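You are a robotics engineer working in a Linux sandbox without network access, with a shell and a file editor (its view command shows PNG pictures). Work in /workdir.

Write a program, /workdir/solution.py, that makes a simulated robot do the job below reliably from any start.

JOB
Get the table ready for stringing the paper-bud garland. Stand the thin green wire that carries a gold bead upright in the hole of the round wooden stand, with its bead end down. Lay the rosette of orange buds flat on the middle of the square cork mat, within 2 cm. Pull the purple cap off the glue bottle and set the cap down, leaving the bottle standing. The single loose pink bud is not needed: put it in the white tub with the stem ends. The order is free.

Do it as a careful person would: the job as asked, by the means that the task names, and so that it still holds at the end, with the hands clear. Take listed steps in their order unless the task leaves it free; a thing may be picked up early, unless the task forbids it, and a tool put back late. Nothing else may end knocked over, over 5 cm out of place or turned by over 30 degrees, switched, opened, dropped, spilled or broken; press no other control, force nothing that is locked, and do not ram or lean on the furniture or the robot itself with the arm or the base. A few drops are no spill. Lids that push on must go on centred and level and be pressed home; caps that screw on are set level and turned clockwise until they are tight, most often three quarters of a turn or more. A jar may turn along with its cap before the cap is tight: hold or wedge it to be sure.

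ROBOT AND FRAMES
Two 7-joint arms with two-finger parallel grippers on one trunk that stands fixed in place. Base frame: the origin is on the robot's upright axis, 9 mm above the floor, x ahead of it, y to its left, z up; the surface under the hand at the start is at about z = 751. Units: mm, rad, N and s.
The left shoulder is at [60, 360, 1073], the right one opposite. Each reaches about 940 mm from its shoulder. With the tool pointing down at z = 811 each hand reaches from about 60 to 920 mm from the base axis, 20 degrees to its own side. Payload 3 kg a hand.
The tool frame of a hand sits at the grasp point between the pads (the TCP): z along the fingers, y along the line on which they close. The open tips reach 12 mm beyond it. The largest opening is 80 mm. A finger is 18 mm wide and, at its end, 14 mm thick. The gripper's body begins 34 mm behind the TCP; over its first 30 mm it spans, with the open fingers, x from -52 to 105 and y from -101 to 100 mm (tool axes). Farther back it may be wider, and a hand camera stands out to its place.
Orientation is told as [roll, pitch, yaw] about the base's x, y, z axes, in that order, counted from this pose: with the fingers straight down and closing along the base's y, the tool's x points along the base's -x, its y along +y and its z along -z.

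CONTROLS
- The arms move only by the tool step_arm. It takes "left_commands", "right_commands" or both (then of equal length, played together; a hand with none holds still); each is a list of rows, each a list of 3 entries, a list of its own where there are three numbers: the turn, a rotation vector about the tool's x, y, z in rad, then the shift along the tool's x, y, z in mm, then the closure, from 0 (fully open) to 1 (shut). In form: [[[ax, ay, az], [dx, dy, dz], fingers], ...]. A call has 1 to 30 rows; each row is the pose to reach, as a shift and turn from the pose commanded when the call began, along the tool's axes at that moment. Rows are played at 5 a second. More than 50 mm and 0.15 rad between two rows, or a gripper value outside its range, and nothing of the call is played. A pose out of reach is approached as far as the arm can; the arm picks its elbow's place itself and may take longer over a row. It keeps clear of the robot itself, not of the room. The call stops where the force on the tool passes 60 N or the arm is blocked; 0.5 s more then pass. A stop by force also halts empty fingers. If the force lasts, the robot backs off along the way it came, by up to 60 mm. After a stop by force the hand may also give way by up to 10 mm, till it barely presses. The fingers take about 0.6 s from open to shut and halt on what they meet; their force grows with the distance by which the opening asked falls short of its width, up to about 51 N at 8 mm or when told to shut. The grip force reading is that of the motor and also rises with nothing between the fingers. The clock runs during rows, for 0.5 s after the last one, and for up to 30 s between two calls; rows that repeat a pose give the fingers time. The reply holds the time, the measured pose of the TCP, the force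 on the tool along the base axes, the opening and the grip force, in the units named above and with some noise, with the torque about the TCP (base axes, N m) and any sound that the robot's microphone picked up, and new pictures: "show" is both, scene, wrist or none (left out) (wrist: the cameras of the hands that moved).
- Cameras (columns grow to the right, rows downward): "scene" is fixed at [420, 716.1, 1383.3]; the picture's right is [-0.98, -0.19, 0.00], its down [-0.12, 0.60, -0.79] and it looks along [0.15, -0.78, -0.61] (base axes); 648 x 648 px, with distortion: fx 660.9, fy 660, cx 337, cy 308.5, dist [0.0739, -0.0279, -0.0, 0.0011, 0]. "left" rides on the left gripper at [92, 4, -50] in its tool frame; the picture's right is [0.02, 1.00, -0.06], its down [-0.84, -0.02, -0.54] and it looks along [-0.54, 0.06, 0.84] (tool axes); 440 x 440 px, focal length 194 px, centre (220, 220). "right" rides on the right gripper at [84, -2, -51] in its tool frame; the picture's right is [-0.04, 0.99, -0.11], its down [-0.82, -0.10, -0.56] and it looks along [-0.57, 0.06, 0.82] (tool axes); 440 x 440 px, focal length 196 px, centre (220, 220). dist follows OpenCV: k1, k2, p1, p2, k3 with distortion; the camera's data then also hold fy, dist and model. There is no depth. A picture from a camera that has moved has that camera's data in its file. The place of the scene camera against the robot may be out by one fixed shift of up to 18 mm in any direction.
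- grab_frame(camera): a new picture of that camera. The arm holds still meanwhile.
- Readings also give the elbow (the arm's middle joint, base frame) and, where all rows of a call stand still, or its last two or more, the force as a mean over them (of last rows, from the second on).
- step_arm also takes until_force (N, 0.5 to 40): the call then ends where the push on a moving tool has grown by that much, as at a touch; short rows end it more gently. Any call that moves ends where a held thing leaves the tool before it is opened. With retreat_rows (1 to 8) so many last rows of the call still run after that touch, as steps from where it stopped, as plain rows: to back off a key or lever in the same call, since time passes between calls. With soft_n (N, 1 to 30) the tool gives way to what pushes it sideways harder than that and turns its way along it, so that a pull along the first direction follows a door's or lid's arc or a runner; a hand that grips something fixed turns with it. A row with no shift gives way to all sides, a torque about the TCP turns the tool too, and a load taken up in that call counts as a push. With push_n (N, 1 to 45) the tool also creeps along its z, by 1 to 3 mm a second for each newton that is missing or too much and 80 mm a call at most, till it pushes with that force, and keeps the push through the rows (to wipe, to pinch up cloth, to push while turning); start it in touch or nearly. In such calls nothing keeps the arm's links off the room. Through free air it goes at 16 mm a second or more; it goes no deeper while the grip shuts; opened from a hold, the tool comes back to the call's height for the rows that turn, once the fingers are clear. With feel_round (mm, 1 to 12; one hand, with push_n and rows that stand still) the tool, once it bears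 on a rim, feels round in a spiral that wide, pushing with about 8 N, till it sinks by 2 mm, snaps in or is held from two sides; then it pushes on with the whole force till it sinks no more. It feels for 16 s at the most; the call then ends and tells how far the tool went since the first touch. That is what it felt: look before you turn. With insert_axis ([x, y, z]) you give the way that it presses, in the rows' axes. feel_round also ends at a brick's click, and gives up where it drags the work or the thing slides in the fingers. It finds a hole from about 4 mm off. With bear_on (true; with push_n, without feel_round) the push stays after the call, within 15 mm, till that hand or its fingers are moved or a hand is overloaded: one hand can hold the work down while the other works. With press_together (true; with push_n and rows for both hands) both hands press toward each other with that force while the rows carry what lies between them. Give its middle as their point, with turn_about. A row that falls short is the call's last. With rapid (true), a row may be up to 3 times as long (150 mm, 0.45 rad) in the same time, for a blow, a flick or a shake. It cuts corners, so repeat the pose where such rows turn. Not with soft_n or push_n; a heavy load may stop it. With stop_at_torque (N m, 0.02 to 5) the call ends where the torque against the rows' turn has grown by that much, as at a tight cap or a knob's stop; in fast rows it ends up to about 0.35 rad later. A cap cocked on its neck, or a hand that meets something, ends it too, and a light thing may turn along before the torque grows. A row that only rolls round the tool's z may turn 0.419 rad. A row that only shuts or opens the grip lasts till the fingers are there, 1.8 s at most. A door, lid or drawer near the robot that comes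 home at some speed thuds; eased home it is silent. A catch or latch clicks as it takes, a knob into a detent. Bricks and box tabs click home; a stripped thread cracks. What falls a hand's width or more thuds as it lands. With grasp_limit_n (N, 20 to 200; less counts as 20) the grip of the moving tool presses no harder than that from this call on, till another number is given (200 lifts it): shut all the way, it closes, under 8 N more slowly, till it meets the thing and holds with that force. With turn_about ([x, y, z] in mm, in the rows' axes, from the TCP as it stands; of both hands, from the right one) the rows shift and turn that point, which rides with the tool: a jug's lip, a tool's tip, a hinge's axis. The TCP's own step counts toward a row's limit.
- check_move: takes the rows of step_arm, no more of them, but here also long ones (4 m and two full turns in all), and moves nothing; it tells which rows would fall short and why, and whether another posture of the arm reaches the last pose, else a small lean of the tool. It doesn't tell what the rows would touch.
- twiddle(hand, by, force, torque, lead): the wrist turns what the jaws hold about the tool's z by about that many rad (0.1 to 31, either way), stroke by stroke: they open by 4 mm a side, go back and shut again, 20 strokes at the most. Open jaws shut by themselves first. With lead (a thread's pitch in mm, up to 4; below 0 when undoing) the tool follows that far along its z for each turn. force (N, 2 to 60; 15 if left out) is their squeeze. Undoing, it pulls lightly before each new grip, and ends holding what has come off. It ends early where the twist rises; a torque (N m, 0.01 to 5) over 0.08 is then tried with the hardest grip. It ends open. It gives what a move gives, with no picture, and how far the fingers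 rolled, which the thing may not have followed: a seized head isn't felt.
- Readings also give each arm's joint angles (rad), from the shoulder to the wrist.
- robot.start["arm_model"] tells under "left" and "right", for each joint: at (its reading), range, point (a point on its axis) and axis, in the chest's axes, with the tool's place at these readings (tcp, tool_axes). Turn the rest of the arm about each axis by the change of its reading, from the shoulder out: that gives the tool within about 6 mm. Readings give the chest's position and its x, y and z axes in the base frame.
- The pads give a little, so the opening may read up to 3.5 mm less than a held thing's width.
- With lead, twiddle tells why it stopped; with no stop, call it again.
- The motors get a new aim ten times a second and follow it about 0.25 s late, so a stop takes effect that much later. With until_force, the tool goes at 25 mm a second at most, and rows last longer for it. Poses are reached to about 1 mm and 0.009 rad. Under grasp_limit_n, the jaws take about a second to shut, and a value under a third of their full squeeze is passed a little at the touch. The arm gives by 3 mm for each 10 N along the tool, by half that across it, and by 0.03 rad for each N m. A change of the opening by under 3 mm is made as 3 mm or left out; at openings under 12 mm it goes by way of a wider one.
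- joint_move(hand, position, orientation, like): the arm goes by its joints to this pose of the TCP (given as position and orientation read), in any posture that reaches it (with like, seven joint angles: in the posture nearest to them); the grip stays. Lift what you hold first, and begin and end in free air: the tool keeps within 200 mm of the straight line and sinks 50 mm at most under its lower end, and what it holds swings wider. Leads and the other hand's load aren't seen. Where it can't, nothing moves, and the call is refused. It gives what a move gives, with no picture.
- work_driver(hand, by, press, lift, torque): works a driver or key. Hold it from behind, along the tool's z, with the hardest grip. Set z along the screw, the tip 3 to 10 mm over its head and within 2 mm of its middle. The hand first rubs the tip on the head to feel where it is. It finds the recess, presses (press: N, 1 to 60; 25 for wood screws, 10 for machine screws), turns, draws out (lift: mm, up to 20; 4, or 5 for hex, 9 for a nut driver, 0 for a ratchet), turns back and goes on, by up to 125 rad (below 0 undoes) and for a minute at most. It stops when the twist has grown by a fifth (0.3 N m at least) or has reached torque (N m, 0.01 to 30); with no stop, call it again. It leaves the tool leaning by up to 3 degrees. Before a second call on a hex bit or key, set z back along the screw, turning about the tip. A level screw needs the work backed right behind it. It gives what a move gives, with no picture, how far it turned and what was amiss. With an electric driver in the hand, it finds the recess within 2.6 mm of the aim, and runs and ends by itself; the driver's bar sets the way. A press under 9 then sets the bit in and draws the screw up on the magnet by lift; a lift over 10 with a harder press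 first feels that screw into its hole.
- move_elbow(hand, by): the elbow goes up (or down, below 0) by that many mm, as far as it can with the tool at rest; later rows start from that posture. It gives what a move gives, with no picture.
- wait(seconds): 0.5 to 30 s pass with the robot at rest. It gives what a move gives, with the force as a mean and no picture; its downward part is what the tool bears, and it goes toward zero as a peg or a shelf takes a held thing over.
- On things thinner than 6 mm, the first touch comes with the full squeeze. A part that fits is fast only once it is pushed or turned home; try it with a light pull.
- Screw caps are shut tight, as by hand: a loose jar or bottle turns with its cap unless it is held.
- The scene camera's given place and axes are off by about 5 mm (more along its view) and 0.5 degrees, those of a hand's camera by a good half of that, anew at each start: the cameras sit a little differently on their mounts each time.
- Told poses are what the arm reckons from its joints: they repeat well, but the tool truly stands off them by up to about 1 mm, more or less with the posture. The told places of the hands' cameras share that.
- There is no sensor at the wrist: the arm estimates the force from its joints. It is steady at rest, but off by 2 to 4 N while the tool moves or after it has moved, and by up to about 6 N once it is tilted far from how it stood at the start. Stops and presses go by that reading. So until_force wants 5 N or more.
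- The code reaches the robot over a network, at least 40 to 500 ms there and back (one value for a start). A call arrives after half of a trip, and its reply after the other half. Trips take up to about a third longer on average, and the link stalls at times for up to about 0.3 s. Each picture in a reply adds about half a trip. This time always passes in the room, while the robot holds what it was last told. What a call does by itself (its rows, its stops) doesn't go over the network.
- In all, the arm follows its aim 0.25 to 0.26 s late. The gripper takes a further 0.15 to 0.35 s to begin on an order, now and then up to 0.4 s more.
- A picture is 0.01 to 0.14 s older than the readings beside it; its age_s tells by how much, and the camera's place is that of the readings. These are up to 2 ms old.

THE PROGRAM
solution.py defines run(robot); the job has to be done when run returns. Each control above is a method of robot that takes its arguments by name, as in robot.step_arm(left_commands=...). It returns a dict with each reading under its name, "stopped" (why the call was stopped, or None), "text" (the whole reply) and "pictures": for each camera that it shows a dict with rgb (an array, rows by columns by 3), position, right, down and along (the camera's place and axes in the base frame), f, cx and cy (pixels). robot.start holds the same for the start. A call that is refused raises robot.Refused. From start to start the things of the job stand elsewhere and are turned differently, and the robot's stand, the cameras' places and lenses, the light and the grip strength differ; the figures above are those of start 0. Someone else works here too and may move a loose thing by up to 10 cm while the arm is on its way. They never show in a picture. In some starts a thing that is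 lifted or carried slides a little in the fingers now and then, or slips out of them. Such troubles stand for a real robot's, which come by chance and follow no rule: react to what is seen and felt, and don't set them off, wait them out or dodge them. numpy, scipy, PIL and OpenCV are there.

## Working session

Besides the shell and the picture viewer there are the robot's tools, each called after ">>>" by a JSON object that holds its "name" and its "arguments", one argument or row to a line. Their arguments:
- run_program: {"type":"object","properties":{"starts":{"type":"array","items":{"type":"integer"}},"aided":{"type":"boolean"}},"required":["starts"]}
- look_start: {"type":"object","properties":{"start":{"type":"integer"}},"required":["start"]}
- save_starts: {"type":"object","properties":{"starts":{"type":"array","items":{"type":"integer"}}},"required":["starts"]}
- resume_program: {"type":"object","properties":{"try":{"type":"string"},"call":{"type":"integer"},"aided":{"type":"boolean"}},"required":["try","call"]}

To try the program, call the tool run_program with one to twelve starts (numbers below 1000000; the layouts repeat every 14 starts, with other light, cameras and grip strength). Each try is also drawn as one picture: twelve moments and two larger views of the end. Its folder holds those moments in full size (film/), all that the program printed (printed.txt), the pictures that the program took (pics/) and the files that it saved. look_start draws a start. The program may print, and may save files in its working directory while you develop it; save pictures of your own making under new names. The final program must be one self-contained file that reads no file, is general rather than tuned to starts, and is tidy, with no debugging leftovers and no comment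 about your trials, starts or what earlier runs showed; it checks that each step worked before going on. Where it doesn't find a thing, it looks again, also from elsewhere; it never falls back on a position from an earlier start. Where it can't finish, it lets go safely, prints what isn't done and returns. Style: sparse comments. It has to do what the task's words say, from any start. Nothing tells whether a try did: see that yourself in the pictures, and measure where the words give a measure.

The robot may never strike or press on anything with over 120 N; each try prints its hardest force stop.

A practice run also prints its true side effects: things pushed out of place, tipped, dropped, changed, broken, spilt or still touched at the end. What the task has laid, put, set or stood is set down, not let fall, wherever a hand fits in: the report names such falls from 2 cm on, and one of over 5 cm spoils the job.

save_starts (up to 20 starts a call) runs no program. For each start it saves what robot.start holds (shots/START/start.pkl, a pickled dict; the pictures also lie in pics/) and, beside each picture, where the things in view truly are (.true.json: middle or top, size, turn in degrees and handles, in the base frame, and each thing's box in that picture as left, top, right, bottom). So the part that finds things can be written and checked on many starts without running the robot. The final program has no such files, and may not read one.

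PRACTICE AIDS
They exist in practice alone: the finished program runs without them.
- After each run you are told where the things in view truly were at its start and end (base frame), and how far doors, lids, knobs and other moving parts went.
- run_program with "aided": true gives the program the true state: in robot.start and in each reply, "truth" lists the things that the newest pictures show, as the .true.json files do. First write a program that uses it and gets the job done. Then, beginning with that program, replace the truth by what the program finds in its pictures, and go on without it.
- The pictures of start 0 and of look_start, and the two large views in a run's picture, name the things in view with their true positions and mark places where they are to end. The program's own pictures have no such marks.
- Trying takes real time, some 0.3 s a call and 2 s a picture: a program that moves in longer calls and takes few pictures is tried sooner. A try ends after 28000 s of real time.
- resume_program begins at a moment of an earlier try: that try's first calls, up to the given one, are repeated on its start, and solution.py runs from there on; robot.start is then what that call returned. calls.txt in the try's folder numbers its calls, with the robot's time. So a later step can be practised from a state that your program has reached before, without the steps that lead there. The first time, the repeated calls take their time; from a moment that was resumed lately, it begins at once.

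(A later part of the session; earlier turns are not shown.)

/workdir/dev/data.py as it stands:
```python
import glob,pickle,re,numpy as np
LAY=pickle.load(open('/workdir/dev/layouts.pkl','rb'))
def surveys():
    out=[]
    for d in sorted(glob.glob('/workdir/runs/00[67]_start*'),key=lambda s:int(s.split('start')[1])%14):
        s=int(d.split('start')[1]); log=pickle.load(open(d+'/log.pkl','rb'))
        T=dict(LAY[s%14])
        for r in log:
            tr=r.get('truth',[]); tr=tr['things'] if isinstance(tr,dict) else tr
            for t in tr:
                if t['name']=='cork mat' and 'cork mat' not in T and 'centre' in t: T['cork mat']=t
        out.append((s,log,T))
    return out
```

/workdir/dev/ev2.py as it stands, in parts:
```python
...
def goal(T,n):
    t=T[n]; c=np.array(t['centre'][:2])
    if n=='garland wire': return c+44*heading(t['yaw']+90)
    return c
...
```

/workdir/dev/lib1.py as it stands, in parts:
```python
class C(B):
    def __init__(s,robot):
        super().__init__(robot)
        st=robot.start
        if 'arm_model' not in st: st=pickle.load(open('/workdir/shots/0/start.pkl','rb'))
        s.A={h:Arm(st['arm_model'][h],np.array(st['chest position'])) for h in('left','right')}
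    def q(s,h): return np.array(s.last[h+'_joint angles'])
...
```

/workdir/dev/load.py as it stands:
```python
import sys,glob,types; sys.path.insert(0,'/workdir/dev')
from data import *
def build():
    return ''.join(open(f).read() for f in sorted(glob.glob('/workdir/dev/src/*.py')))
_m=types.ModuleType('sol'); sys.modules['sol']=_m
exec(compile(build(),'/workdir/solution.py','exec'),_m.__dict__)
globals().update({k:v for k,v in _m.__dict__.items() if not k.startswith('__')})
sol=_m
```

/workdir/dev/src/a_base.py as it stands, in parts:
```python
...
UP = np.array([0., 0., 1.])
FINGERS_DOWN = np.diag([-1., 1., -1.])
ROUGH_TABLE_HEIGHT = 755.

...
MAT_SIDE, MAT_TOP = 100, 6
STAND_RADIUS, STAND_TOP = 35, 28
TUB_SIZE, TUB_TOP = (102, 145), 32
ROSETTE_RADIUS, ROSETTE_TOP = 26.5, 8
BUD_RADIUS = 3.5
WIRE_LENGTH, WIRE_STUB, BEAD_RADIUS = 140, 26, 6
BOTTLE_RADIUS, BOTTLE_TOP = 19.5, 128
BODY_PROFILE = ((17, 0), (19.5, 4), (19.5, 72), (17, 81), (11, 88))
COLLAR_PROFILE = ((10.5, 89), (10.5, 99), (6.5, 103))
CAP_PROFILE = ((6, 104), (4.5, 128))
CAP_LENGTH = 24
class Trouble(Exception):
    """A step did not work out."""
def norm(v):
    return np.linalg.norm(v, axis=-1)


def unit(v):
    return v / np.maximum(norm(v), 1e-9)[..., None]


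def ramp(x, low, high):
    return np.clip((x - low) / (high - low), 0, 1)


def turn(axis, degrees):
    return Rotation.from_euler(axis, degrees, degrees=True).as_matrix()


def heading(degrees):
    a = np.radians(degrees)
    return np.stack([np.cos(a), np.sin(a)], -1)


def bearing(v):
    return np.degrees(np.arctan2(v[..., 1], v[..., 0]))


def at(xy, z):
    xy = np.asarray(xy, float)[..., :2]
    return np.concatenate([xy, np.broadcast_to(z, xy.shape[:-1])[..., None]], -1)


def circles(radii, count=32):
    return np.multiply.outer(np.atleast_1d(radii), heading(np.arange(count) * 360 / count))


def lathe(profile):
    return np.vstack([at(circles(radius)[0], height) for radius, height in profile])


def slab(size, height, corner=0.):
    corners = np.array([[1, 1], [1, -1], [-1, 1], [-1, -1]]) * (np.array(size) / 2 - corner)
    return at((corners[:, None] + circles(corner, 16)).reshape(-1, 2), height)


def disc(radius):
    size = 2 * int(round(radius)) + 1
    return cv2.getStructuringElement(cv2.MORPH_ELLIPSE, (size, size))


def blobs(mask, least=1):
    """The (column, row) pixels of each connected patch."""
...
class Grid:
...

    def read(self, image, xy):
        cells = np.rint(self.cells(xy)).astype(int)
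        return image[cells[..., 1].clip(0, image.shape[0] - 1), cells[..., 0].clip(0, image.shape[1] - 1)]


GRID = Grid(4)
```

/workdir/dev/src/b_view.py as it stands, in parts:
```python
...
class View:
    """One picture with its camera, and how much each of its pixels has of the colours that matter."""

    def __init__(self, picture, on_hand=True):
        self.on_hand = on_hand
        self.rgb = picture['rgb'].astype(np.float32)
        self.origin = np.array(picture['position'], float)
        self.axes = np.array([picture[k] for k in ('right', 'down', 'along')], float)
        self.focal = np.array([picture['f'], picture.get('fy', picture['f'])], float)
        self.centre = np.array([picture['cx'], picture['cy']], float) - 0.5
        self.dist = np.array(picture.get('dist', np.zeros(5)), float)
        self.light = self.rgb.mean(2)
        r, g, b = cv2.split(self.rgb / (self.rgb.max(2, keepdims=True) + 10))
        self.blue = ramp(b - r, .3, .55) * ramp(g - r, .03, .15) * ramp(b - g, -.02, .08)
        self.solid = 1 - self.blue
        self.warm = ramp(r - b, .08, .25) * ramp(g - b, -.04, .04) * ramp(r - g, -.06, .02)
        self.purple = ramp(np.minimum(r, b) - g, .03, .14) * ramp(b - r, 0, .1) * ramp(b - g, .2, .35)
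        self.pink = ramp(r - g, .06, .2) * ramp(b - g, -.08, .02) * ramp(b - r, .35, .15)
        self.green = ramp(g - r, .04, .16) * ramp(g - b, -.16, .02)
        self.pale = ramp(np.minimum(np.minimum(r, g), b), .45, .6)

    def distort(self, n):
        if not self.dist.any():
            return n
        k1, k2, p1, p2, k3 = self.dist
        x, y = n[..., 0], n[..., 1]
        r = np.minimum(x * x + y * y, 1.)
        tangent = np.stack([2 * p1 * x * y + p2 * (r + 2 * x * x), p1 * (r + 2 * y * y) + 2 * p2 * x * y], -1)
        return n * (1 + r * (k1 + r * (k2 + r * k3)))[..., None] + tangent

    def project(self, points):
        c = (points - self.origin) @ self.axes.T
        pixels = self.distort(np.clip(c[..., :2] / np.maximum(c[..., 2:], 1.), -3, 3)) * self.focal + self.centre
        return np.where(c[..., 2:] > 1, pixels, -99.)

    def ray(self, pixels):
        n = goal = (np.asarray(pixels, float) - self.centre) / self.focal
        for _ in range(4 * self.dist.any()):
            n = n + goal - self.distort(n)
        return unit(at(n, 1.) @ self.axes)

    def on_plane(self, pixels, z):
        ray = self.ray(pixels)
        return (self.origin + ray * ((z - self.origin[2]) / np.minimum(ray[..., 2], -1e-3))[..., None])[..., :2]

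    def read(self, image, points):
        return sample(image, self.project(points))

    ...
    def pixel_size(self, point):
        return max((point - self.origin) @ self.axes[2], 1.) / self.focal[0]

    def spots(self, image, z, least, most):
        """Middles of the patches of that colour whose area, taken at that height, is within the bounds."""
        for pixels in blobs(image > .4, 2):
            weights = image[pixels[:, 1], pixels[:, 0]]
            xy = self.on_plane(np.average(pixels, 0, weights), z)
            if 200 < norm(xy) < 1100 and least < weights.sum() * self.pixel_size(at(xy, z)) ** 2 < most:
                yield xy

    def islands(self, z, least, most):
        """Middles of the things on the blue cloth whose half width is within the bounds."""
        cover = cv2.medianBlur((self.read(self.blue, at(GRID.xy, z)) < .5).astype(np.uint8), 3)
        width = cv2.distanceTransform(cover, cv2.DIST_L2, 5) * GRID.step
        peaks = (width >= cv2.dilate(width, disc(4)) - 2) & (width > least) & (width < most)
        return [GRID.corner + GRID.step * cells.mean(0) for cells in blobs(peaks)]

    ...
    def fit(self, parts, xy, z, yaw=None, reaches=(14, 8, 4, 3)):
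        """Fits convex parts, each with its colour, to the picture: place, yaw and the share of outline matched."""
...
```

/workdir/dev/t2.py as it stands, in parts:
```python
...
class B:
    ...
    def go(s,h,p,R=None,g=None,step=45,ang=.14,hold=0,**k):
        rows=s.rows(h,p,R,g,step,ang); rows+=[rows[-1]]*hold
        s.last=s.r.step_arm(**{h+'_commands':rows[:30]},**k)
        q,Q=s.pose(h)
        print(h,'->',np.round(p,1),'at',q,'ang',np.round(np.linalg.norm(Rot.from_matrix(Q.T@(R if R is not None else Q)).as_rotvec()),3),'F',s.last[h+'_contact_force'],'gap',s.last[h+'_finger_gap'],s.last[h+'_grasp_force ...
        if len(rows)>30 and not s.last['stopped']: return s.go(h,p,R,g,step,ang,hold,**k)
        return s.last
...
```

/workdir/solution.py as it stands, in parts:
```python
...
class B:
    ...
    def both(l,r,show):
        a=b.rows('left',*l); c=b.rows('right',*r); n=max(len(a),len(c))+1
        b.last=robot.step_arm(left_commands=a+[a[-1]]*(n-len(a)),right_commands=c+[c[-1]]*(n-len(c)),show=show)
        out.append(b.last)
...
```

```bash
cd /workdir
python - <<'EOF'
import sys; sys.path.insert(0,'/workdir/dev')
from load import *
import json,glob
names=set()
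for f in glob.glob('/workdir/shots/*/pics/*.true.json')+glob.glob('/workdir/shots/*/*.true.json'):
    T=json.load(open(f)); T=T['things'] if isinstance(T,dict) else T
    names|={t['name'] for t in T}
print(names)
st=pickle.load(open('/workdir/shots/0/start.pkl','rb')); m=st['arm_model']['left']
print(m); print(np.round((np.array(m['point'])-m['tcp'])@np.array(m['tool_axes']).T))
print(open('/workdir/runs/003_start4/printed.txt').read()[:2500])
print(open('/workdir/runs/006_start0/pics/001_left.json').read())
EOF
```

```text
{'long-stemmed paper bud', 'printed card disc', 'white card disc', 'wire stand', 'short-stemmed paper bud', 'dyed paper bud', 'awl', 'garland wire', 'desk fan speed dial', 'cork mat', 'desk fan vanes', 'white tub', 'medium-stemmed paper bud', 'glue bottle', 'steel dish', 'glue cap', 'bud rosette', 'steel tray'}
{'at': [0.1309, -0.27646, 0.09215, 2.26072, 0.02723, 1.15663, 0.20839], 'range': [[-2.86234, 2.86234], [-1.72788, 1.72788], [-2.86234, 2.86234], [0.10472, 3.03687], [-2.86234, 2.86234], [-0.57596, 3.12414], [-3.64774, 2.07694]], 'point': [[60.0, 360.0, 0.0], [60.0, 360.0, 0.0], [-25.5, 371.3, 304.0], [51.8, 353.4, 326.4], [427.7, 271.6, 247.3], [427.7, 271.6, 247.3], [513.8, 253.4, 140.3]], 'axis': [[0.0, 0.0, -1.0], [0.1306, 0.9914, 0.0], [0.2707, -0.0356, -0.962], [0.2178, 0.9757, 0.0251], [-0.8955, 0.1895, 0.4027], [0.2071, 0.9783, 0.0002], [0.0002, -0.0002, 1.0]], 'slides': [False, False, False, False, False, False, False], 'tcp': [513.8, 253.4, 40.3], 'tool_axes': [[-1.0, 0.0003, 0.0002], [0.0003, 1.0, 0.0002], [-0.0002, 0.0002, -1.0]]}
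[[ 454.  106.   40.]
 [ 454.  106.   40.]
 [ 539.  118. -264.]
 [ 462.  100. -286.]
 [  86.   18. -207.]
 [  86.   18. -207.]
 [   0.    0. -100.]]
right -> [ 560 -200  916] at [ 560.3 -199.7  915.5] ang 0.004 F [-1.2, -2.0, 1.0] gap 80.0 0.0 stop None q [0.148, 0.168, 0.162, 2.3, -0.047, 0.677, -0.703]
right -> [ 560 -400 1066] at [ 559.5 -400.9 1066.2] ang 0.003 F [-0.2, -2.5, -1.2] gap 80.0 0.1 stop None q [-0.054, -0.133, -0.028, 2.236, -0.003, 1.035, -0.079]
  ik [ 0.66  0.03  0.    2.51 -1.28  0.41 -1.24] 0.0
  path rows 26 min z 931.0
  swing at [540.7 105.7 992. ] want [541.9 106.2 992.2] None [ 0.342  0.009  0.22   2.36  -0.923  0.637 -0.798] 8.7
  swing at [456.8  49.8 931.1] want [456.6  49.9 931. ] None [ 0.394  0.03   0.278  2.51  -1.281  0.426 -1.246] 10.9
left -> [456.6  49.9 931. ] at [457.3  50.1 931.3] ang 0.006 F [2.6, 0.7, 0.8] gap 80.0 0.1 stop None q [0.393, 0.03, 0.278, 2.51, -1.278, 0.424, -1.248]
pic 1 above left
left grip 0.7 gap 24.6 0.1 [2.6, 0.7, 1.2] None
left -> [456.6  49.9 841. ] at [456.2  48.8 841.6] ang 0.008 F [1.7, 0.7, 1.7] gap 24.6 0.1 stop None q [0.415, 0.284, 0.25, 2.419, -1.689, 0.45, -0.848]
pic 2 above left
left -> [456.6  49.9 793. ] at [457.5  50.8 792.6] ang 0.003 F [0.7, 0.9, 1.5] gap 24.6 0.0 stop None q [0.426, 0.426, 0.237, 2.358, -1.838, 0.487, -0.707]
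left -> [456.6  49.9 793. ] at [455.7  49.9 792.5] ang 0.007 F [1.9, 1.8, 1.1] gap 24.6 0.1 stop None q [0.431, 0.424, 0.241, 2.361, -1.831, 0.497, -0.702]
left -> [456.6  49.9 793. ] at [457.4  49.8 793.5] ang 0.004 F [1.8, 2.1, 0.7] gap 24.6 0.1 stop None q [0.429, 0.424, 0.239, 2.36, -1.836, 0.492, -0.709]
pic 3 low left
left -> [456.6  49.9 773. ] at [456.6  49.9 781.9] ang 0.005 F [1.1, 2.1, 1.5] gap 24.6 0.2 stop stopped in row 9 (left hand): the force on the tool changed by as much as was asked; the commanded pose now lies on the row's line, as far along as the tool got q [0.431, 0.457, 0.237, 2.344, -1.871, 0.501, -0.674]
t: 21.0
left_position: [456.6, 49.9, 781.9]
left_orientation: [-0.002, 0.612, -3.077]
left_contact_force: [1.1, 2.1, 1.5]
left_moment: [-0.26, 0.31, -0.08]
left_finger_gap: 24.6
left_grasp_force: 0.2
left_joint angles: [0.431, 0.457, 0.237, 2.344, -1.871, 0.501, -0.674]
left_elbow: [243.9, 254.0, 1321.0]
right_position: [559.2, -400.7, 1066.0]
right_orientation: [-0.002, -0.002, 0.002]
right_contact_force: [-0.7, -1.0, 1.0]
right_moment: [0.17, -0.04, 0.14]
right_finger_gap: 80.0
right_grasp_force: 0.1
right_joint angles: [-0.054, -0.133, -0.026, 2.236, -0.005, 1.035, -0.079]
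right_elbow: [99.9, -364.0, 1397.0]
left joints allow a turn about the tool's z of: [2.967, -2.793]

{"position": [450.6, 194.3, 1108.6], "right": [0.0044, 0.998, 0.0639], "down": [0.9761, -0.0181, 0.2165], "along": [0.2172, 0.0615, -0.9742], "f": 194.3, "cx": 220.0, "cy": 220.0, "age_s": 0.047}
```

```bash
cd /workdir && cat > dev/src/d_arm.py <<'EOF'


# ---------------------------------------------------------------- the arms

@dataclass
class Pose:
    """One pose of a tool, or an array of them."""
    position: np.ndarray
    axes: np.ndarray

    def __getitem__(self, index):
        return Pose(self.position[index], self.axes[index])

    def moved(self, shift):
        return Pose(self.position + shift, self.axes)

    def raised(self, by):
        return self.moved(by * UP)

    def backed(self, by):
        return self.moved(-by * self.axes[..., 2])

    def turned(self, rotation, about):
        return Pose(about + rotation @ (self.position - about), rotation @ self.axes)

    def place(self, points):
        return self.position[..., None, :] + points @ np.swapaxes(self.axes, -1, -2)

    def local(self, points):
        return (points - self.position) @ self.axes

    def rotation_to(self, other):
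        """Rotation vectors in this pose's own axes."""
        return Rotation.from_matrix(np.swapaxes(self.axes, -1, -2) @ other.axes).as_rotvec()


def tool(position, yaw=0., lean=0., spin=0.):
    """The fingers point down, leaning toward the yaw; without spin the camera is on the lower side."""
    return Pose(np.array(position, float), turn('z', yaw) @ turn('y', -lean) @ FINGERS_DOWN @ turn('z', spin))


def stack(poses):
    poses = [stack(pose) if isinstance(pose, (list, tuple)) else pose for pose in poses]
    return Pose(np.array([pose.position for pose in poses]), np.array([pose.axes for pose in poses]))


def box(*spans):
    ticks = [np.linspace(low, high, int(np.ceil((high - low) / 23)) + 1) for low, high in spans]
    return np.stack(np.meshgrid(*ticks), -1).reshape(-1, 3)


def finger_points(opening):
    finger = box((-9, 9), (opening / 2, opening / 2 + 14), (-34, 12))
    return np.vstack([finger, finger * [1, -1, 1]])


HAND_POINTS = np.vstack([box((-32, 32), (-101, 101), (-100, -34)), box((-52, -52), (-22, 22), (-100, -34)),
                         box((76, 110), (-18, 18), (-100, -42)), box((45, 70), (-12, 12), (-115, -85))])
BALL = np.vstack([-UP, UP, *[at(circles(np.cos(a), 8)[0], np.sin(a)) for a in (-.8, 0, .8)]])
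HOME_JOINTS = np.array([0, .3, 0, 2, 0, 1, 0])
SEEDS = np.array([[0, .5, 0, 2, roll, .8, spin] for roll in (-1.5, 0, 1.5) for spin in (-2.6, -.8, 1)])


class Chain:
    """The kinematics of one arm, for many postures at a time."""

    def __init__(self, model, chest):
        self.rest = np.array(model['at'])
        self.low, self.high = np.array(model['range']).T
        self.points = chest.place(np.array(model['point']))
        self.hinges = unit(np.array(model['axis']) @ chest.axes.T)
        axes = Rotation.from_matrix(chest.axes @ np.array(model['tool_axes']).T).as_matrix()
        self.tool = Pose(chest.place(np.array([model['tcp']]))[0], axes)
        self.shoulder = self.points[0]

    def forward(self, joints):
        """The tool's poses, and a point and the direction of each joint's axis."""
        rotation, shift = np.tile(np.eye(3), (len(joints), 1, 1)), np.zeros((len(joints), 3))
        points, hinges = [], []
        for point, hinge, angle in zip(self.points, self.hinges, (joints - self.rest).T[..., None, None]):
            points.append(rotation @ point + shift)
            hinges.append(rotation @ hinge)
            cross = np.cross(np.eye(3), hinge)
            rotation = rotation @ (np.eye(3) + np.sin(angle) * cross + (1 - np.cos(angle)) * cross @ cross)
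            shift = points[-1] - rotation @ point
        pose = Pose(rotation @ self.tool.position + shift, rotation @ self.tool.axes)
        return pose, np.stack(points, 1), np.stack(hinges, 1)

    def inverse(self, goal, joints, steps=50):
        """Damped least squares, elbow up and off the joint limits: the postures and whether they get there."""
        for left in range(steps, -1, -1):
            pose, points, hinges = self.forward(joints)
            twist = Rotation.from_matrix(goal.axes @ np.swapaxes(pose.axes, 1, 2)).as_rotvec()
            error = np.c_[(goal.position - pose.position) / 300, twist]
            if not left:
                return joints, norm(error) < .004
            lever = np.concatenate([np.cross(hinges, pose.position[:, None] - points) / 300, hinges], 2)
            jacobian = np.swapaxes(lever, 1, 2)
            solver = lever @ np.linalg.inv(jacobian @ lever + (.02 if left > 15 else .002) * np.eye(6))
            pull = .6 * (np.maximum(self.low + .35 - joints, 0) - np.maximum(joints - self.high + .35, 0))
            pull[:, 2] -= .15 * joints[:, 2]
            pull *= left > 10
            step = (solver @ (error[..., None] - jacobian @ pull[..., None]))[..., 0] + pull
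            step /= np.maximum(1, abs(step).max(1, keepdims=True) / .35)
            joints = np.clip(joints + step, self.low + .03, self.high - .03)

    def solve(self, goal, seed):
        joints, reached = self.inverse(stack([goal]), seed[None])
        return joints[0] if reached[0] else None

    def strain(self, joints):
        """What speaks against a posture: joints near their limits, a stretched or swung-out elbow."""
        room = np.minimum(joints - self.low, self.high - joints)
        return 30 * (ramp(room, .45, .03) ** 2).sum(-1) + 8 * joints[..., 2] ** 2 + 10 * ramp(joints[..., 3], 1., .4)

    def link_points(self, joints):
        """Points on the wrist and the forearm."""
        pose, points, _ = self.forward(joints)
        wrist = pose.place(np.outer((-135, -180, -225, -260), UP))[:, :, None] + 52 * BALL
        forearm = points[:, 5, None] + np.linspace(0, .7, 5)[:, None] * (points[:, 3] - points[:, 5])[:, None]
        return np.concatenate([wrist, forearm[:, :, None] + 64 * BALL], 1).reshape(len(joints), -1, 3)


class Link:
    """The robot, with its latest readings."""

    def __init__(self, robot):
        self.robot, self.readings = robot, robot.start

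    def play(self, rows, **options):
        try:
            self.readings = self.robot.step_arm(**{arm.side + '_commands': r for arm, r in rows.items()}, **options)
        except self.robot.Refused as refusal:
            raise Trouble(f'a move was refused: {refusal}') from None
        return self.readings['stopped']


class Arm:
    def __init__(self, link, side):
        self.link, self.side = link, side
        self.outward = 1 if side == 'left' else -1
        chest = Pose(np.array(link.readings['chest position']), np.array(link.readings['chest axes']).T)
        self.chain = Chain(link.readings['arm_model'][side], chest)
        self.opening = 80.
        self.load = None

    def reading(self, name):
        return np.array(self.link.readings[f'{self.side}_{name}'], float)

    @property
    def pose(self):
        axes = Rotation.from_euler('xyz', self.reading('orientation')).as_matrix() @ FINGERS_DOWN
        return Pose(self.reading('position'), axes)

    @property
    def joints(self):
        return self.reading('joint angles')

    @property
    def gap(self):
        return float(self.reading('finger_gap'))

    def outline(self):
        return np.vstack([self.pose.place(HAND_POINTS), self.chain.link_points(self.joints[None])[0]])

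    def row(self, rotation=(0., 0., 0.), shift=(0., 0., 0.)):
        return [[*map(float, rotation)], [*map(float, shift)], 1 - self.opening / 80]

    def line(self, goal, pace, count=1):
        rotation, shift = self.pose.rotation_to(goal), self.pose.local(goal.position)
        count = int(np.ceil(max(count, norm(shift) / pace, norm(rotation) / .13)))
        return [self.row(rotation * k / count, shift * k / count) for k in range(1, count + 1)]

    def play(self, rows, **options):
        stopped = self.link.play({self: rows}, **options)
        if stopped:
            raise Trouble(f'the {self.side} hand {stopped}')

    def move(self, goal, pace=40, **options):
        """Goes straight to the pose."""
        while len(rows := self.line(goal, pace)) > 29:
            before = self.pose.position
            self.play(rows[:29], **options)
            if norm(self.pose.position - before) < pace:
                raise Trouble(f'the {self.side} hand is stuck')
        self.play(rows + rows[-1:], **options)
        if norm(self.pose.position - goal.position) > 2.5:
            self.play(self.line(goal, pace)[:28] * 1, **options)
        if norm(self.pose.position - goal.position) > 6 or norm(self.pose.rotation_to(goal)) > .06:
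            raise Trouble(f'the {self.side} hand fell short of a pose')

    def follow(self, path, pace):
        """Plays a dense path of poses, thinned out to rows."""
        steps = np.maximum(norm(np.diff(path.position, axis=0)) / pace, norm(path[:-1].rotation_to(path[1:])) / .115)
        run = np.r_[0, np.cumsum(steps)]
        count = int(np.ceil(run[-1])) + 1
        marks = np.searchsorted(run, np.linspace(0, run[-1], count + 1)[1:] - 1e-6)
        for part in np.array_split(marks, int(np.ceil(count / 20))):
            self.play([self.row(self.pose.rotation_to(path[k]), self.pose.local(path[k].position)) for k in part])
            if norm(self.pose.position - path[part[-1]].position) > 25:
                raise Trouble(f'the {self.side} hand fell short on its way')

    def nudge(self, shift, pace=10):
        """Shifts the tool and leaves its turn as it is."""
        count = max(1, int(np.ceil(norm(shift) / pace)))
        rows = [self.row(shift=shift @ self.pose.axes * k / count) for k in range(1, count + 1)]
        self.play(rows + rows[-1:])

    def feel(self, shift, force=5, pace=2):
        """Shifts the tool slowly; tells whether it met something."""
        count = min(30, int(np.ceil(norm(shift) / pace)))
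        rows = [self.row(shift=shift @ self.pose.axes * k / count) for k in range(1, count + 1)]
        stopped = self.link.play({self: rows}, until_force=force)
        if stopped and 'as much as was asked' not in stopped:
            raise Trouble(f'the {self.side} hand {stopped}')
        return bool(stopped)

    def open(self, opening=80., gently=False):
        widths = [min(self.gap + 5, opening)] * 3 * gently + [opening] * 2
        self.load = None
        for_rows = []
        for self.opening in widths:
            for_rows.append(self.row())
        self.play(for_rows)

    def shut(self, force):
        self.opening = 0.
        self.play([self.row()] * 4, grasp_limit_n=force)
        return self.gap
EOF
cat > dev/src/e_plan.py <<'EOF'


# ---------------------------------------------------------------- what is in the way

LEVELS = np.array([0, 7, 14, 24, 36, 70, 110, 160, 220, 290])
CLUTTER_HEIGHT = 36


class Ground:
    """Where the pictures show the cloth, all the air in front of it is empty."""

    def __init__(self, views, table):
        self.empty = np.array([np.max([view.read(view.blue, at(GRID.xy, table + level)) for view in views], 0) > .5
                               for level in LEVELS])
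        cloth = max(blobs(cv2.erode(self.empty[0].astype(np.uint8), disc(1))), key=len, default=None)
        if cloth is None:
            raise Trouble('the table is not to be seen')
        top = cv2.fillConvexPoly(np.zeros(GRID.xy.shape[:2], np.uint8), cv2.convexHull(cloth.astype(np.int32)), 1)
        self.inset = cv2.distanceTransform(top, cv2.DIST_L2, 5) * GRID.step
        self.empty |= (top == 0) & (norm(GRID.xy) < 600)
        self.heights = np.where(self.empty.any(0), LEVELS[self.empty.argmax(0)], 99).clip(0, CLUTTER_HEIGHT)


class Obstacles:
    """A height map of the clutter and the known things, without those that are about to be handled."""

    def __init__(self, ground, table, things, ignored=()):
        self.table, self.empty = table, ground.empty
        heights = ground.heights.astype(np.uint8)
        for thing in things:
            cv2.fillConvexPoly(heights, self.footprint(thing, 14), 0)
        for thing in sorted(things, key=lambda thing: KINDS[thing.kind].height):
            if thing.kind not in ignored:
                cv2.fillConvexPoly(heights, self.footprint(thing, KINDS[thing.kind].margin), KINDS[thing.kind].height)
        self.room = cv2.distanceTransform((heights == 0).astype(np.uint8), cv2.DIST_L2, 5) * GRID.step
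        self.room = np.minimum(self.room, ground.inset - 30)
        self.near = cv2.dilate(heights, disc(2)).astype(float)
        self.wide = cv2.dilate(heights, disc(7)).astype(float)

    @staticmethod
    def footprint(thing, margin):
        points = KINDS[thing.kind].outline @ turn('z', thing.yaw)[:2, :2].T + thing.xy
        points = (points[:, None] + circles(margin, 12)).reshape(-1, 2)
        return cv2.convexHull(np.rint(GRID.cells(points)).astype(np.int32))

    def body_hazard(self, points):
        """A cost for each set of points; infinite where they would strike something."""
        z = points[..., 2] - self.table
        level = np.searchsorted(LEVELS, z).clip(0, len(LEVELS) - 1)
        unseen = (z > CLUTTER_HEIGHT) & (z < LEVELS[-1]) & ~GRID.read(self.empty, points, level)
        cost = 60 * (z < GRID.read(self.wide, points) + 12).mean(-1) + 6 * unseen.mean(-1)
        return np.where((z < GRID.read(self.near, points) + 4).any(-1), np.inf, cost)

    def tip_hazard(self, points):
        """The same for fingers and what they hold, which may come down to the table and close to low things."""
        z = points[..., 2] - self.table
        near, wide = GRID.read(self.near, points), GRID.read(self.wide, points)
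        scraping = (near > 0) & (z < near)
        cost = 10 * scraping.any(-1) + 100 * scraping.mean(-1) + 6 * ((wide > 0) & (z < wide)).mean(-1)
        return np.where((scraping & (near > CLUTTER_HEIGHT)).any(-1) | (z < -8).any(-1), np.inf, cost)

    def hand_hazard(self, poses, tips):
        return self.body_hazard(poses.place(HAND_POINTS)) + self.tip_hazard(poses.place(tips))

    def highest(self, start, end, radius):
        """The height of what lies along a straight way of that half width."""
        way = np.linspace(start, end, int(norm(end - start) / 6) + 2)
        return GRID.read(self.near, way[:, None, None] + circles((0, radius / 2, radius), 16)).max()


@dataclass
class Leg:
    """One arm's part in each of a number of options: the poses to go through, first to last."""
    arm: Arm
    routes: list
    obstacles: Obstacles
    tips: np.ndarray

    def rate(self, poses):
        """The cost and the postures for each of these routes."""
        chain, (count, length) = self.arm.chain, poses.position.shape[:2]
        index = np.repeat(np.arange(count), len(SEEDS))
        joints, reached = chain.inverse(poses[index, -1], np.tile(SEEDS, (count, 1)))
        cost, postures = np.where(reached, 0., np.inf), np.repeat(joints[:, None], length, 1)
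        for k in reversed(range(length)):
            live = np.flatnonzero(np.isfinite(cost))
            if not len(live):
                break
            later = postures[live, min(k + 1, length - 1)]
            joints, reached = chain.inverse(poses[index[live], k], later, 22)
            postures[live, k] = joints
            jump = abs(joints - later).max(1)
            cost[live] += np.where(reached & (jump < 1.2), chain.strain(joints) / length + 8 * jump ** 2, np.inf)
            cost[live] += self.obstacles.body_hazard(chain.link_points(joints))
        cost += .7 * abs(postures[:, 0] - self.arm.joints).sum(1)
        best = cost.reshape(count, -1).argmin(1) + np.arange(count) * len(SEEDS)
        return cost[best], postures[best]


@dataclass
class Plan:
    cost: float
    option: int
    legs: tuple
    starts: list

    @property
    def arm(self):
        return self.legs[0].arm

    @property
    def route(self):
        return self.legs[0].routes[self.option]


def choose(costs, *legs):
    """The cheapest option that all the arms can go through, or None."""
    costs = np.array(costs, float)
    if not len(costs):
        return None
    poses = [stack(leg.routes) for leg in legs]
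    for leg, pose in zip(legs, poses):
        costs += leg.obstacles.hand_hazard(pose, leg.tips).sum(1)
        costs[(norm(pose.backed(207).position - leg.arm.chain.shoulder) > 815).any(1)] = np.inf
    order = [k for k in np.argsort(costs) if np.isfinite(costs[k])][:120]
    best = None
    for first in range(0, len(order), 20):
        batch = order[first:first + 20]
        if best and best.cost < costs[batch[0]] + 12:
            break
        rated = [leg.rate(pose[batch]) for leg, pose in zip(legs, poses)]
        totals = costs[batch] + sum(cost for cost, _ in rated)
        k = totals.argmin()
        if totals[k] < (best.cost if best else np.inf):
            best = Plan(totals[k], batch[k], legs, [postures[k, 0] for _, postures in rated])
    return best


def cheapest(plans):
    return min(filter(None, plans), key=lambda plan: plan.cost, default=None)


def way_round(arm, goal, obstacles, tips, other, floor):
    """A clear path in joint space to the posture, going over at the floor's height or above, or None."""
    chain, ends = arm.chain, np.array([arm.joints, goal])
    poses = chain.forward(ends)[0]
    neighbour = cKDTree(other.outline())
    for height in floor + np.array([0, 40, 90, 150, 220, 300]):
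        lift = np.maximum(obstacles.table + height - poses.position[:, 2], 0)
        raised, reached = chain.inverse(poses.moved(np.outer(lift, UP)), ends, 25)
        raised = np.where((reached & (lift > 0))[:, None], raised, ends)
        stops = [ends[0], *raised, ends[1]]
        joints = np.vstack([np.linspace(a, b, int(abs(a - b).max() / .006) + 2) for a, b in zip(stops, stops[1:])])
        path = chain.forward(joints)[0]
        underway = np.minimum(norm(path.position - poses.position[0]), norm(path.position - poses.position[1])) > 15
        checked = np.flatnonzero(underway)[::4]
        if not len(checked):
            return path
        body = np.concatenate([path[checked].place(HAND_POINTS), chain.link_points(joints[checked])], 1)
        ahead = path[checked].place(tips)
        if (np.isfinite(obstacles.body_hazard(body)).all() and (obstacles.tip_hazard(ahead) < 10).all()
                and ahead[..., 2].min() > min(obstacles.table + 4, poses.place(tips)[..., 2].min())
                and neighbour.query(body[:, ::3], distance_upper_bound=20)[0].min() > 20):
            return path
    return None
EOF
python - <<'EOF'
import re
p='/workdir/dev/src/a_base.py'; s=open(p).read()
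s=s.replace('''    def read(self, image, xy):
        cells = np.rint(self.cells(xy)).astype(int)
        return image[cells[..., 1].clip(0, image.shape[0] - 1), cells[..., 0].clip(0, image.shape[1] - 1)]
''','''    def read(self, image, xy, *layer):
        cells = np.rint(self.cells(xy)).astype(int).clip(0, np.array(self.xy.shape[1::-1]) - 1)
        return image[(*layer, cells[..., 1], cells[..., 0])]
''')
open(p,'w').write(s)
p='/workdir/dev/src/d_arm.py'; s=open(p).read()
s=s.replace('''            self.play(self.line(goal, pace)[:28] * 1, **options)''','''            self.play(self.line(goal, pace)[:30], **options)''')
s=s.replace('''    def row(self, rotation=(0., 0., 0.), shift=(0., 0., 0.)):
        return [[*map(float, rotation)], [*map(float, shift)], 1 - self.opening / 80]
''','''    def row(self, rotation=(0., 0., 0.), shift=(0., 0., 0.), opening=None):
        return [[*map(float, rotation)], [*map(float, shift)], 1 - (opening or self.opening) / 80]
''')
s=s.replace('''        widths = [min(self.gap + 5, opening)] * 3 * gently + [opening] * 2
        self.load = None
        for_rows = []
        for self.opening in widths:
            for_rows.append(self.row())
        self.play(for_rows)
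''','''        self.opening, self.load = opening, None
        self.play([self.row(opening=min(self.gap + 6, opening))] * 3 * gently + [self.row()] * 2)
''')
open(p,'w').write(s)
EOF
```

```text
(no output)
```

```bash
cd /workdir && python - <<'EOF'
p='/workdir/dev/src/b_view.py'; s=open(p).read()
s=s.replace('''    def __init__(self, picture, on_hand=True):
        self.on_hand = on_hand
        self.rgb = picture['rgb'].astype(np.float32)
        self.origin = np.array(picture['position'], float)
        self.axes = np.array([picture[k] for k in ('right', 'down', 'along')], float)
''','''    def __init__(self, picture, side, mount):
        self.side = side
        self.rgb = picture['rgb'].astype(np.float32)
        self.told = np.array([picture[k] for k in ('position', 'right', 'down', 'along')], float)
        self.remount(mount)
''')
s=s.replace('''    def distort(self, n):''','''    def remount(self, mount):
        """Corrects the camera's told pose by a shift and a turn in its own axes."""
        self.origin = self.told[0] + mount[:3] @ self.told[1:]
        self.axes = Rotation.from_rotvec(mount[3:]).as_matrix() @ self.told[1:]

    def distort(self, n):''')
s=s.replace('''        """Middles of the patches of that colour whose area, taken at that height, is within the bounds."""
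        for pixels in blobs(image > .4, 2):
            weights = image[pixels[:, 1], pixels[:, 0]]
            xy = self.on_plane(np.average(pixels, 0, weights), z)
            if 200 < norm(xy) < 1100 and least < weights.sum() * self.pixel_size(at(xy, z)) ** 2 < most:
                yield xy
''','''        """The middle pixel and all pixels of each patch of that colour whose area, at that height, is in bounds."""
        for pixels in blobs(image > .4, 2):
            weights = image[pixels[:, 1], pixels[:, 0]]
            middle = np.average(pixels, 0, weights)
            point = at(self.on_plane(middle, z), z)
            area = weights.sum() * self.pixel_size(point) ** 2 * (self.ray(middle) @ self.axes[2])
            if 200 < norm(point[:2]) < 1100 and least < area < most:
                yield middle, pixels
''')
open(p,'w').write(s)
EOF
cat > dev/src/c_find.py <<'EOF'


# ---------------------------------------------------------------- finding the things

@dataclass
class Thing:
    kind: str
    xy: np.ndarray
    yaw: float = 0.
    base: float = 0.
    score: float = 1.
    view: View = field(default=None, repr=False)

    def covers(self, xy, size):
        return (abs((xy - self.xy) @ turn('z', self.yaw)[:2, :2]) < np.divide(size, 2)).all(-1)


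def bed(view, xy, known):
    """The height and the colour of what a small thing would lie on at that place."""
    if 'tub' in known and known['tub'].covers(xy, np.subtract(TUB_SIZE, 8)):
        return TUB_FLOOR, np.maximum(view.pale, view.blue)
    if 'mat' in known and known['mat'].covers(xy, MAT_SIDE + 6):
        return MAT_TOP, np.maximum(view.warm, view.blue)
    return 0, view.blue


def corner_yaw(view, xy, z, folds, radius):
    cover = view.read(view.solid, at(xy + circles(radius + np.array([-4, 0, 4]), 72), z)).mean(0)
    return -np.degrees(np.angle(np.fft.fft(cover)[folds])) / folds


def last_known(kind, known):
    return [(known[kind].xy, known[kind].yaw)] if kind in known else []


def find_mat(view, table, known):
    shape, z = np.vstack([slab((MAT_SIDE, MAT_SIDE), height) for height in (0, MAT_TOP)]), table + MAT_TOP
    guesses = [(xy, corner_yaw(view, xy, z, 4, 58) + 45) for xy in view.islands(z, 40, 62)]
    for xy, yaw in guesses + last_known('mat', known):
        if view.read(view.warm, at(xy + circles((33, 40)), z)).mean() > .45:
            xy, yaw, score = view.fit([(shape, view.solid)], xy, table, yaw)
            yield Thing('mat', xy, yaw, 0, score)


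def find_tub(view, table, known):
    shape, z = np.vstack([slab(TUB_SIZE, TUB_TOP, 12), slab(np.subtract(TUB_SIZE, 22), 0, 12)]), table + TUB_TOP
    guesses = [(xy, corner_yaw(view, xy, z, 2, 66) + 90) for xy in view.islands(z - 8, 42, 74)]
    for xy, yaw in guesses + last_known('tub', known):
        if view.read(view.pale, at(xy + circles((15, 25, 35)), z)).mean() > .5:
            xy, yaw, score = view.fit([(shape, view.solid)], xy, table, yaw, (18, 14, 8, 4, 3))
            yield Thing('tub', xy, yaw, 0, score)


def find_stand(view, table, known):
    shape = lathe(((STAND_RADIUS, 0), (STAND_RADIUS, STAND_TOP)))
    for xy in view.islands(table + STAND_TOP / 2, 28, 48) + [xy for xy, _ in last_known('stand', known)]:
        xy, _, score = view.fit([(shape, view.solid)], xy, table)
        top = at(xy + circles((10, 16, 22, 28)), table + STAND_TOP)
        light = view.read(view.light, top)
        plain = np.mean(abs(light - np.median(light)) < .25 * np.median(light))
        yield Thing('stand', xy, 0, 0, score * ramp(plain, .4, .8) * (.7 + .3 * view.read(view.warm, top).mean()))


def find_bottle(view, table, known):
    for top, height in ((COLLAR_PROFILE + CAP_PROFILE, 103), (COLLAR_PROFILE, 96)):
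        parts = [(lathe(BODY_PROFILE), view.solid), (lathe(top), view.purple)]
        for middle, _ in view.spots(view.purple, table + height, 100, 1200):
            xy, _, score = view.fit(parts, view.on_plane(middle, table + height), table, reaches=(8, 5, 3))
            yield Thing('bottle', xy, 0, 0, score)


def find_cap(view, table, known):
    """A cap that is off its bottle; the yaw is along it if it lies."""
    for middle, pixels in view.spots(view.purple, table + 7, 60, 420):
        base, ground = bed(view, view.on_plane(middle, table + 7), known)
        z = table + base + 7
        xy, spread = view.on_plane(middle, z), np.cov(view.on_plane(pixels, z).T)
        around = view.read(ground, at(xy + circles((18, 22)), z)).mean()
        if 'bottle' in known:
            axis = at(known['bottle'].xy, table) + np.outer(np.arange(0, BOTTLE_TOP, 8), UP) - view.origin
            around *= norm(np.cross(axis, view.ray(middle))).min() > BOTTLE_RADIUS + 2
        yield Thing('cap', xy, bearing(np.linalg.eigh(spread)[1][:, 1]), base, ramp(around, .4, .85))


def find_rosette(view, table, known):
    """The yaw points along one of its eight buds."""
    green = cv2.GaussianBlur(view.read(view.green, at(GRID.xy, table + 6)), (0, 0), 9 / GRID.step)
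    square = np.stack(np.meshgrid(*[np.linspace(-1, 1, 9)] * 2), -1).reshape(-1, 2)
    for cells in blobs((green >= cv2.dilate(green, disc(5))) & (green > .06)):
        xy = GRID.corner + GRID.step * cells.mean(0)
        base, ground = bed(view, xy, known)
        z = table + base + ROSETTE_TOP / 2
        if view.read(ground, at(xy + circles((34, 38)), z)).mean() < .3:
            continue
        for span in (7, 1.6):
            places = xy + span * square
            red, _, blue = view.read(view.rgb, at(places[:, None, None] + circles((11, 14, 17, 21, 23, 25), 64), z)).T
            rings = (red - blue)[:, 3:].mean(1) - (red + blue)[:, :3].mean(1)
            waves = np.fft.fft(rings, axis=0)[8] / 64
            best = abs(waves).argmax()
            xy = places[best]
        yaw = -np.degrees(np.angle(waves[best])) / 8
        orange = view.read(view.warm, at(xy + np.multiply.outer((21.5, 23.5), heading(yaw + np.arange(8) * 45)), z))
        around = view.read(ground, at(xy + circles((32, 36)), z)).mean()
        even = abs(waves[best]) / (rings[:, best].std() + 5)
        yield Thing('rosette', xy, yaw, base, ramp(orange.mean(), .15, .5) * ramp(around, .3, .7) * ramp(even, .2, .5))


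def apart_from_rosette(xy, known):
    return 'rosette' not in known or norm(xy - known['rosette'].xy) > ROSETTE_RADIUS + 4


def find_bud(view, table, known):
    """The place is that of the head, the yaw points along the stem."""
    yaws = np.arange(0, 360, 4.)
    for middle, _ in view.spots(view.pink, table + BUD_RADIUS, 8, 160):
        base, ground = bed(view, view.on_plane(middle, table + BUD_RADIUS), known)
        z = table + base + BUD_RADIUS
        xy = view.on_plane(middle, z)
        colours = view.read(view.rgb, at(xy + circles(np.arange(9, 22, 2), len(yaws)), z))
        stem = ((colours[..., 1] - colours[..., [0, 2]].max(-1)) / (colours.max(-1) + 10)).mean(0)
        stem -= np.median(stem)
        yaw = bearing(np.maximum(stem - .6 * stem.max(), 0) @ heading(yaws))
        around = view.read(ground, at(xy + circles((11, 15, 20)), z)).mean()
        orange = view.read(view.warm, at(xy + circles((.5, 2)), z)).mean()
        score = ramp(stem.max(), .04, .16) * ramp(around, .55, .85) * ramp(orange, .7, .3)
        yield Thing('bud', xy, yaw, base, score * apart_from_rosette(xy, known))


def find_wire(view, table, known):
    """The place is that of the bead, the yaw points from the far end toward it."""
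    z, yaws = table + BEAD_RADIUS, np.arange(0, 360, .5)
    run = np.arange(12, WIRE_LENGTH - WIRE_STUB - 6, 2.)
    heights = z - run[:, None] * WIRE_SLOPE
    for middle, _ in view.spots(view.solid, z, 35, 230):
        xy = view.on_plane(middle, z)
        line, side = xy - circles(run, len(yaws)), heading(yaws + 90) * (1.5 + 1.7 * view.pixel_size(at(xy, z)))
        left, centre, right = (view.read(view.rgb[..., 2], at(line + k * side, heights)) for k in (-1, 0, 1))
        dips = np.clip((np.minimum(left, right) - centre) / (centre + 40), -.1, .15).mean(0)
        dips = ndimage.gaussian_filter1d(dips - np.median(dips), 1, mode='wrap')
        best = dips.argmax()
        around = view.read(view.blue, at(xy + circles((11, 15)), z)).mean()
        along = view.read(view.blue, at(line[:, best] + [[side[best]], [-side[best]]], z)).mean()
        gold = view.read(view.warm, at(xy + circles((1, 3)), z)).mean()
        score = ramp(dips[best], .008, .035) * ramp(around, .5, .85) * ramp(along, .4, .8) * ramp(gold, 0, .2)
        yield Thing('wire', xy, yaws[best], 0, score * apart_from_rosette(xy, known))


def find_hole(view, table, stand):
    """The pixel of the dark spot in the middle of the stand, or None."""
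    ticks = np.arange(-12, 12.1, .3)
    points = at(stand.xy + np.stack(np.meshgrid(ticks, ticks), -1), table + STAND_TOP)
    light = view.read(view.light, points)
    dark = cv2.GaussianBlur(1 - light / max(np.median(light), 1), (0, 0), 3)
    dark[norm(points[..., :2] - stand.xy) > 8] = 0
    if dark.max() < .08:
        return None
    labels = ndimage.label(dark > .55 * dark.max())[0]
    weights = (dark - .55 * dark.max()) * (labels == labels.flat[dark.argmax()])
    return view.project(np.average(points.reshape(-1, 3), 0, weights.ravel()))


@dataclass
class Kind:
    finder: callable
    outline: np.ndarray
    height: int
    margin: int = 2
    symmetry: int = 0
    middle: float = None


KINDS = {
    'mat': Kind(find_mat, slab((MAT_SIDE, MAT_SIDE), 0)[:, :2], MAT_TOP + 1, symmetry=90, middle=MAT_TOP / 2),
    'tub': Kind(find_tub, slab(TUB_SIZE, 0, 12)[:, :2], TUB_TOP + 2, symmetry=180),
    'stand': Kind(find_stand, circles(STAND_RADIUS)[0], STAND_TOP + 2, middle=STAND_TOP / 2),
    'bottle': Kind(find_bottle, circles(BOTTLE_RADIUS)[0], BOTTLE_TOP + 8, margin=8),
    'rosette': Kind(find_rosette, circles(ROSETTE_RADIUS)[0], 15, symmetry=45, middle=ROSETTE_TOP / 2),
    'bud': Kind(find_bud, np.array([[-3., 0], [26, 0]]), 9, margin=5, symmetry=360, middle=BUD_RADIUS),
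    'wire': Kind(find_wire, np.array([[WIRE_STUB, 0.], [WIRE_STUB - WIRE_LENGTH, 0]]), 13, 6, 360, BEAD_RADIUS),
    'cap': Kind(find_cap, circles(10)[0], CAP_LENGTH + 2),
    'standing wire': Kind(None, circles(8)[0], WIRE_LENGTH + 20, margin=8),
}
EOF
cat > dev/src/f_scene.py <<'EOF'


# ---------------------------------------------------------------- keeping track of the table

# Where the left hand looks from: x, y, height over the table, yaw, lean. The right hand mirrors it.
NEAR, FAR = (520, 190, 270, 0, -20), (720, 170, 350, 0, -5)
OUTWARD, INWARD = (600, 210, 250, 70, -15), (600, 180, 250, -85, -10)
CLOSE_IN, OUTER, FAR_INWARD = (400, 170, 230, 0, -20), (560, 400, 260, 0, -10), (740, 170, 340, -50, -5)
PARKED = (400, 430, 320, 0, 0)


class Scene:
    """The height of the table and the places of the things, as the hands' cameras show them."""

    def __init__(self, link, arms):
        self.link, self.arms = link, arms
        self.table, self.felt = ROUGH_TABLE_HEIGHT, False
        self.mounts = {arm.side: np.zeros(6) for arm in arms}
        self.marks, self.things, self.seen, self.ground = [], {}, set(), None
        self.sought = ['mat', 'tub', 'stand', 'bottle', 'rosette', 'bud', 'wire']

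    def station(self, arm, x, y, height, yaw, lean):
        return tool((x, y * arm.outward, self.table + height), yaw * arm.outward, lean)

    def look(self, arm):
        picture = self.link.robot.grab_frame(camera=arm.side)['pictures'][arm.side]
        return View(picture, arm.side, self.mounts[arm.side])

    def go_both(self, station):
        goals = {arm: self.station(arm, *station) for arm in self.arms}
        count = max(len(arm.line(goal, 45)) for arm, goal in goals.items())
        rows = {arm: arm.line(goal, 45, count) for arm, goal in goals.items()}
        stopped = self.link.play({arm: r + r[-1:] for arm, r in rows.items()})
        if stopped:
            raise Trouble(f'the hands {stopped}')

    def survey(self, stations):
        """Looks over the whole table with both hands and leaves them parked."""
        views = []
        for station in stations:
            self.go_both(station)
            views += [self.look(arm) for arm in self.arms]
        self.go_both(PARKED)
        if not self.marks:
            self.marks = [(s.kind, s.view, s.view.project(at(s.xy, self.table + KINDS[kind].middle)))
                          for kind in self.sought if KINDS[kind].middle
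                          for s in self.sightings(kind, views) if s.score > .75]
            self.calibrate()
            for view in views:
                view.remount(self.mounts[view.side])
        self.ground = Ground(views, self.table)
        self.seen = {kind for kind in self.sought if self.locate(kind, views)}

    def calibrate(self):
        """Finds how the cameras sit on their brackets and the height of the table, from the things seen by both."""
        kinds = sorted({kind for kind, _, _ in self.marks})
        places = [np.median([view.on_plane(pixel, self.table + KINDS[k].middle)
                             for k, view, pixel in self.marks if k == kind], 0) for kind in kinds]

        def misfit(guess):
            mounts, table = dict(zip(self.mounts, guess[:12].reshape(2, 6) * MOUNT_SPREAD)), guess[12]
            places = dict(zip(kinds, guess[13:].reshape(-1, 2)))
            for view in {view for _, view, _ in self.marks}:
                view.remount(mounts[view.side])
            errors = [view.project(at(places[kind], table + KINDS[kind].middle)) - pixel
                      for kind, view, pixel in self.marks]
            return np.r_[np.ravel(errors) / .4, guess[:12], (table - self.table) / (.2 if self.felt else 30)]

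        best = least_squares(misfit, np.r_[np.zeros(12), self.table, np.ravel(places)], loss='soft_l1', f_scale=1.5).x
        self.mounts = dict(zip(self.mounts, best[:12].reshape(2, 6) * MOUNT_SPREAD))
        if not self.felt:
            self.table = best[12]

    def note_touch(self, height):
        if not self.felt or abs(height - self.table) < 3:
            first, self.table, self.felt = not self.felt, height, True
            if first:
                self.calibrate()

    def sightings(self, kind, views, within=np.inf):
        """The sightings, one from each picture, of the place that the pictures support best."""
        centre = self.things[kind].xy if kind in self.things else np.zeros(2)
        found = [replace(s, view=view) for view in views for s in KINDS[kind].finder(view, self.table, self.things)
                 if s.score > .3 and norm(s.xy - centre) < within]
        found.sort(key=lambda s: s.score)
        groups = [list({s.view: s for s in found if norm(s.xy - lead.xy) < 25}.values())
                  for lead in found if lead.score > .45]
        return max(groups, key=lambda group: sum(s.score ** 3 for s in group), default=[])

    def locate(self, kind, views, within=np.inf):
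        group = self.sightings(kind, views, within)
        if not group or len(views) > 1 and sum(s.score for s in group) < .75:
            return None
        weights = [s.score ** 3 / s.view.pixel_size(at(s.xy, self.table)) ** 2 for s in group]
        best = group[np.argmax(weights)]
        self.things[kind] = replace(best, xy=np.average([s.xy for s in group], 0, weights))
        return self.things[kind]

    def check(self, kind, arm):
        """Finds the thing anew from where the hand is, and notices if the bottle has been moved."""
        view = self.look(arm)
        if kind != 'bottle' and 'bottle' in self.things:
            for bottle in self.sightings('bottle', [view], 150):
                if bottle.score > .6 and norm(bottle.xy - self.things['bottle'].xy) > 12:
                    self.things['bottle'] = bottle
        return self.locate(kind, [view], 150)

    def obstacles(self, *ignored):
        return Obstacles(self.ground, self.table, self.things.values(), ignored)

    def free_spots(self, obstacles, radius, step=5):
        """Places on the cloth with that much room round them, and how much they have."""
        room = obstacles.room[::step, ::step]
        return GRID.xy[::step, ::step][room > radius], room[room > radius]
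EOF
sed -i 's/^TUB_SIZE, TUB_TOP = (102, 145), 32/TUB_SIZE, TUB_TOP, TUB_FLOOR = (102, 145), 32, 3/; s/^WIRE_LENGTH, WIRE_STUB, BEAD_RADIUS = 140, 26, 6/WIRE_LENGTH, WIRE_STUB, BEAD_RADIUS, WIRE_SLOPE = 140, 26, 6, .046/; s/^ROUGH_TABLE_HEIGHT = 755./ROUGH_TABLE_HEIGHT = 755.\nMOUNT_SPREAD = np.array([3, 3, 3, .005, .005, .005])/' dev/src/a_base.py
cat > dev/mk.py <<'EOF'
import sys,glob
src=''.join(open(f).read() for f in sorted(glob.glob('/workdir/dev/src/*.py')))
for t in sys.argv[1:]:
    if t!='final': src+='\n\n'+open('/workdir/dev/'+t+'.py').read()
open('/workdir/solution.py','w').write(src)
print(len(src.splitlines()),'lines')
EOF
cat > dev/x_survey.py <<'EOF'
def run(robot):
    import time
    link=Link(robot); arms=[Arm(link,s) for s in('left','right')]; sc=Scene(link,arms)
    t=time.time(); sc.survey([NEAR,OUTWARD,FAR,INWARD]); print('time',time.time()-t)
    print(sc.table,{k:(v/MOUNT_SPREAD).round(1).tolist() for k,v in sc.mounts.items()})
    print({k:(v.xy.round(1).tolist(),round(float(v.yaw))) for k,v in sc.things.items()})
EOF
python dev/mk.py x_survey; python -c "import sys; sys.path.insert(0,'dev'); import load"
```

```text
931 lines
```

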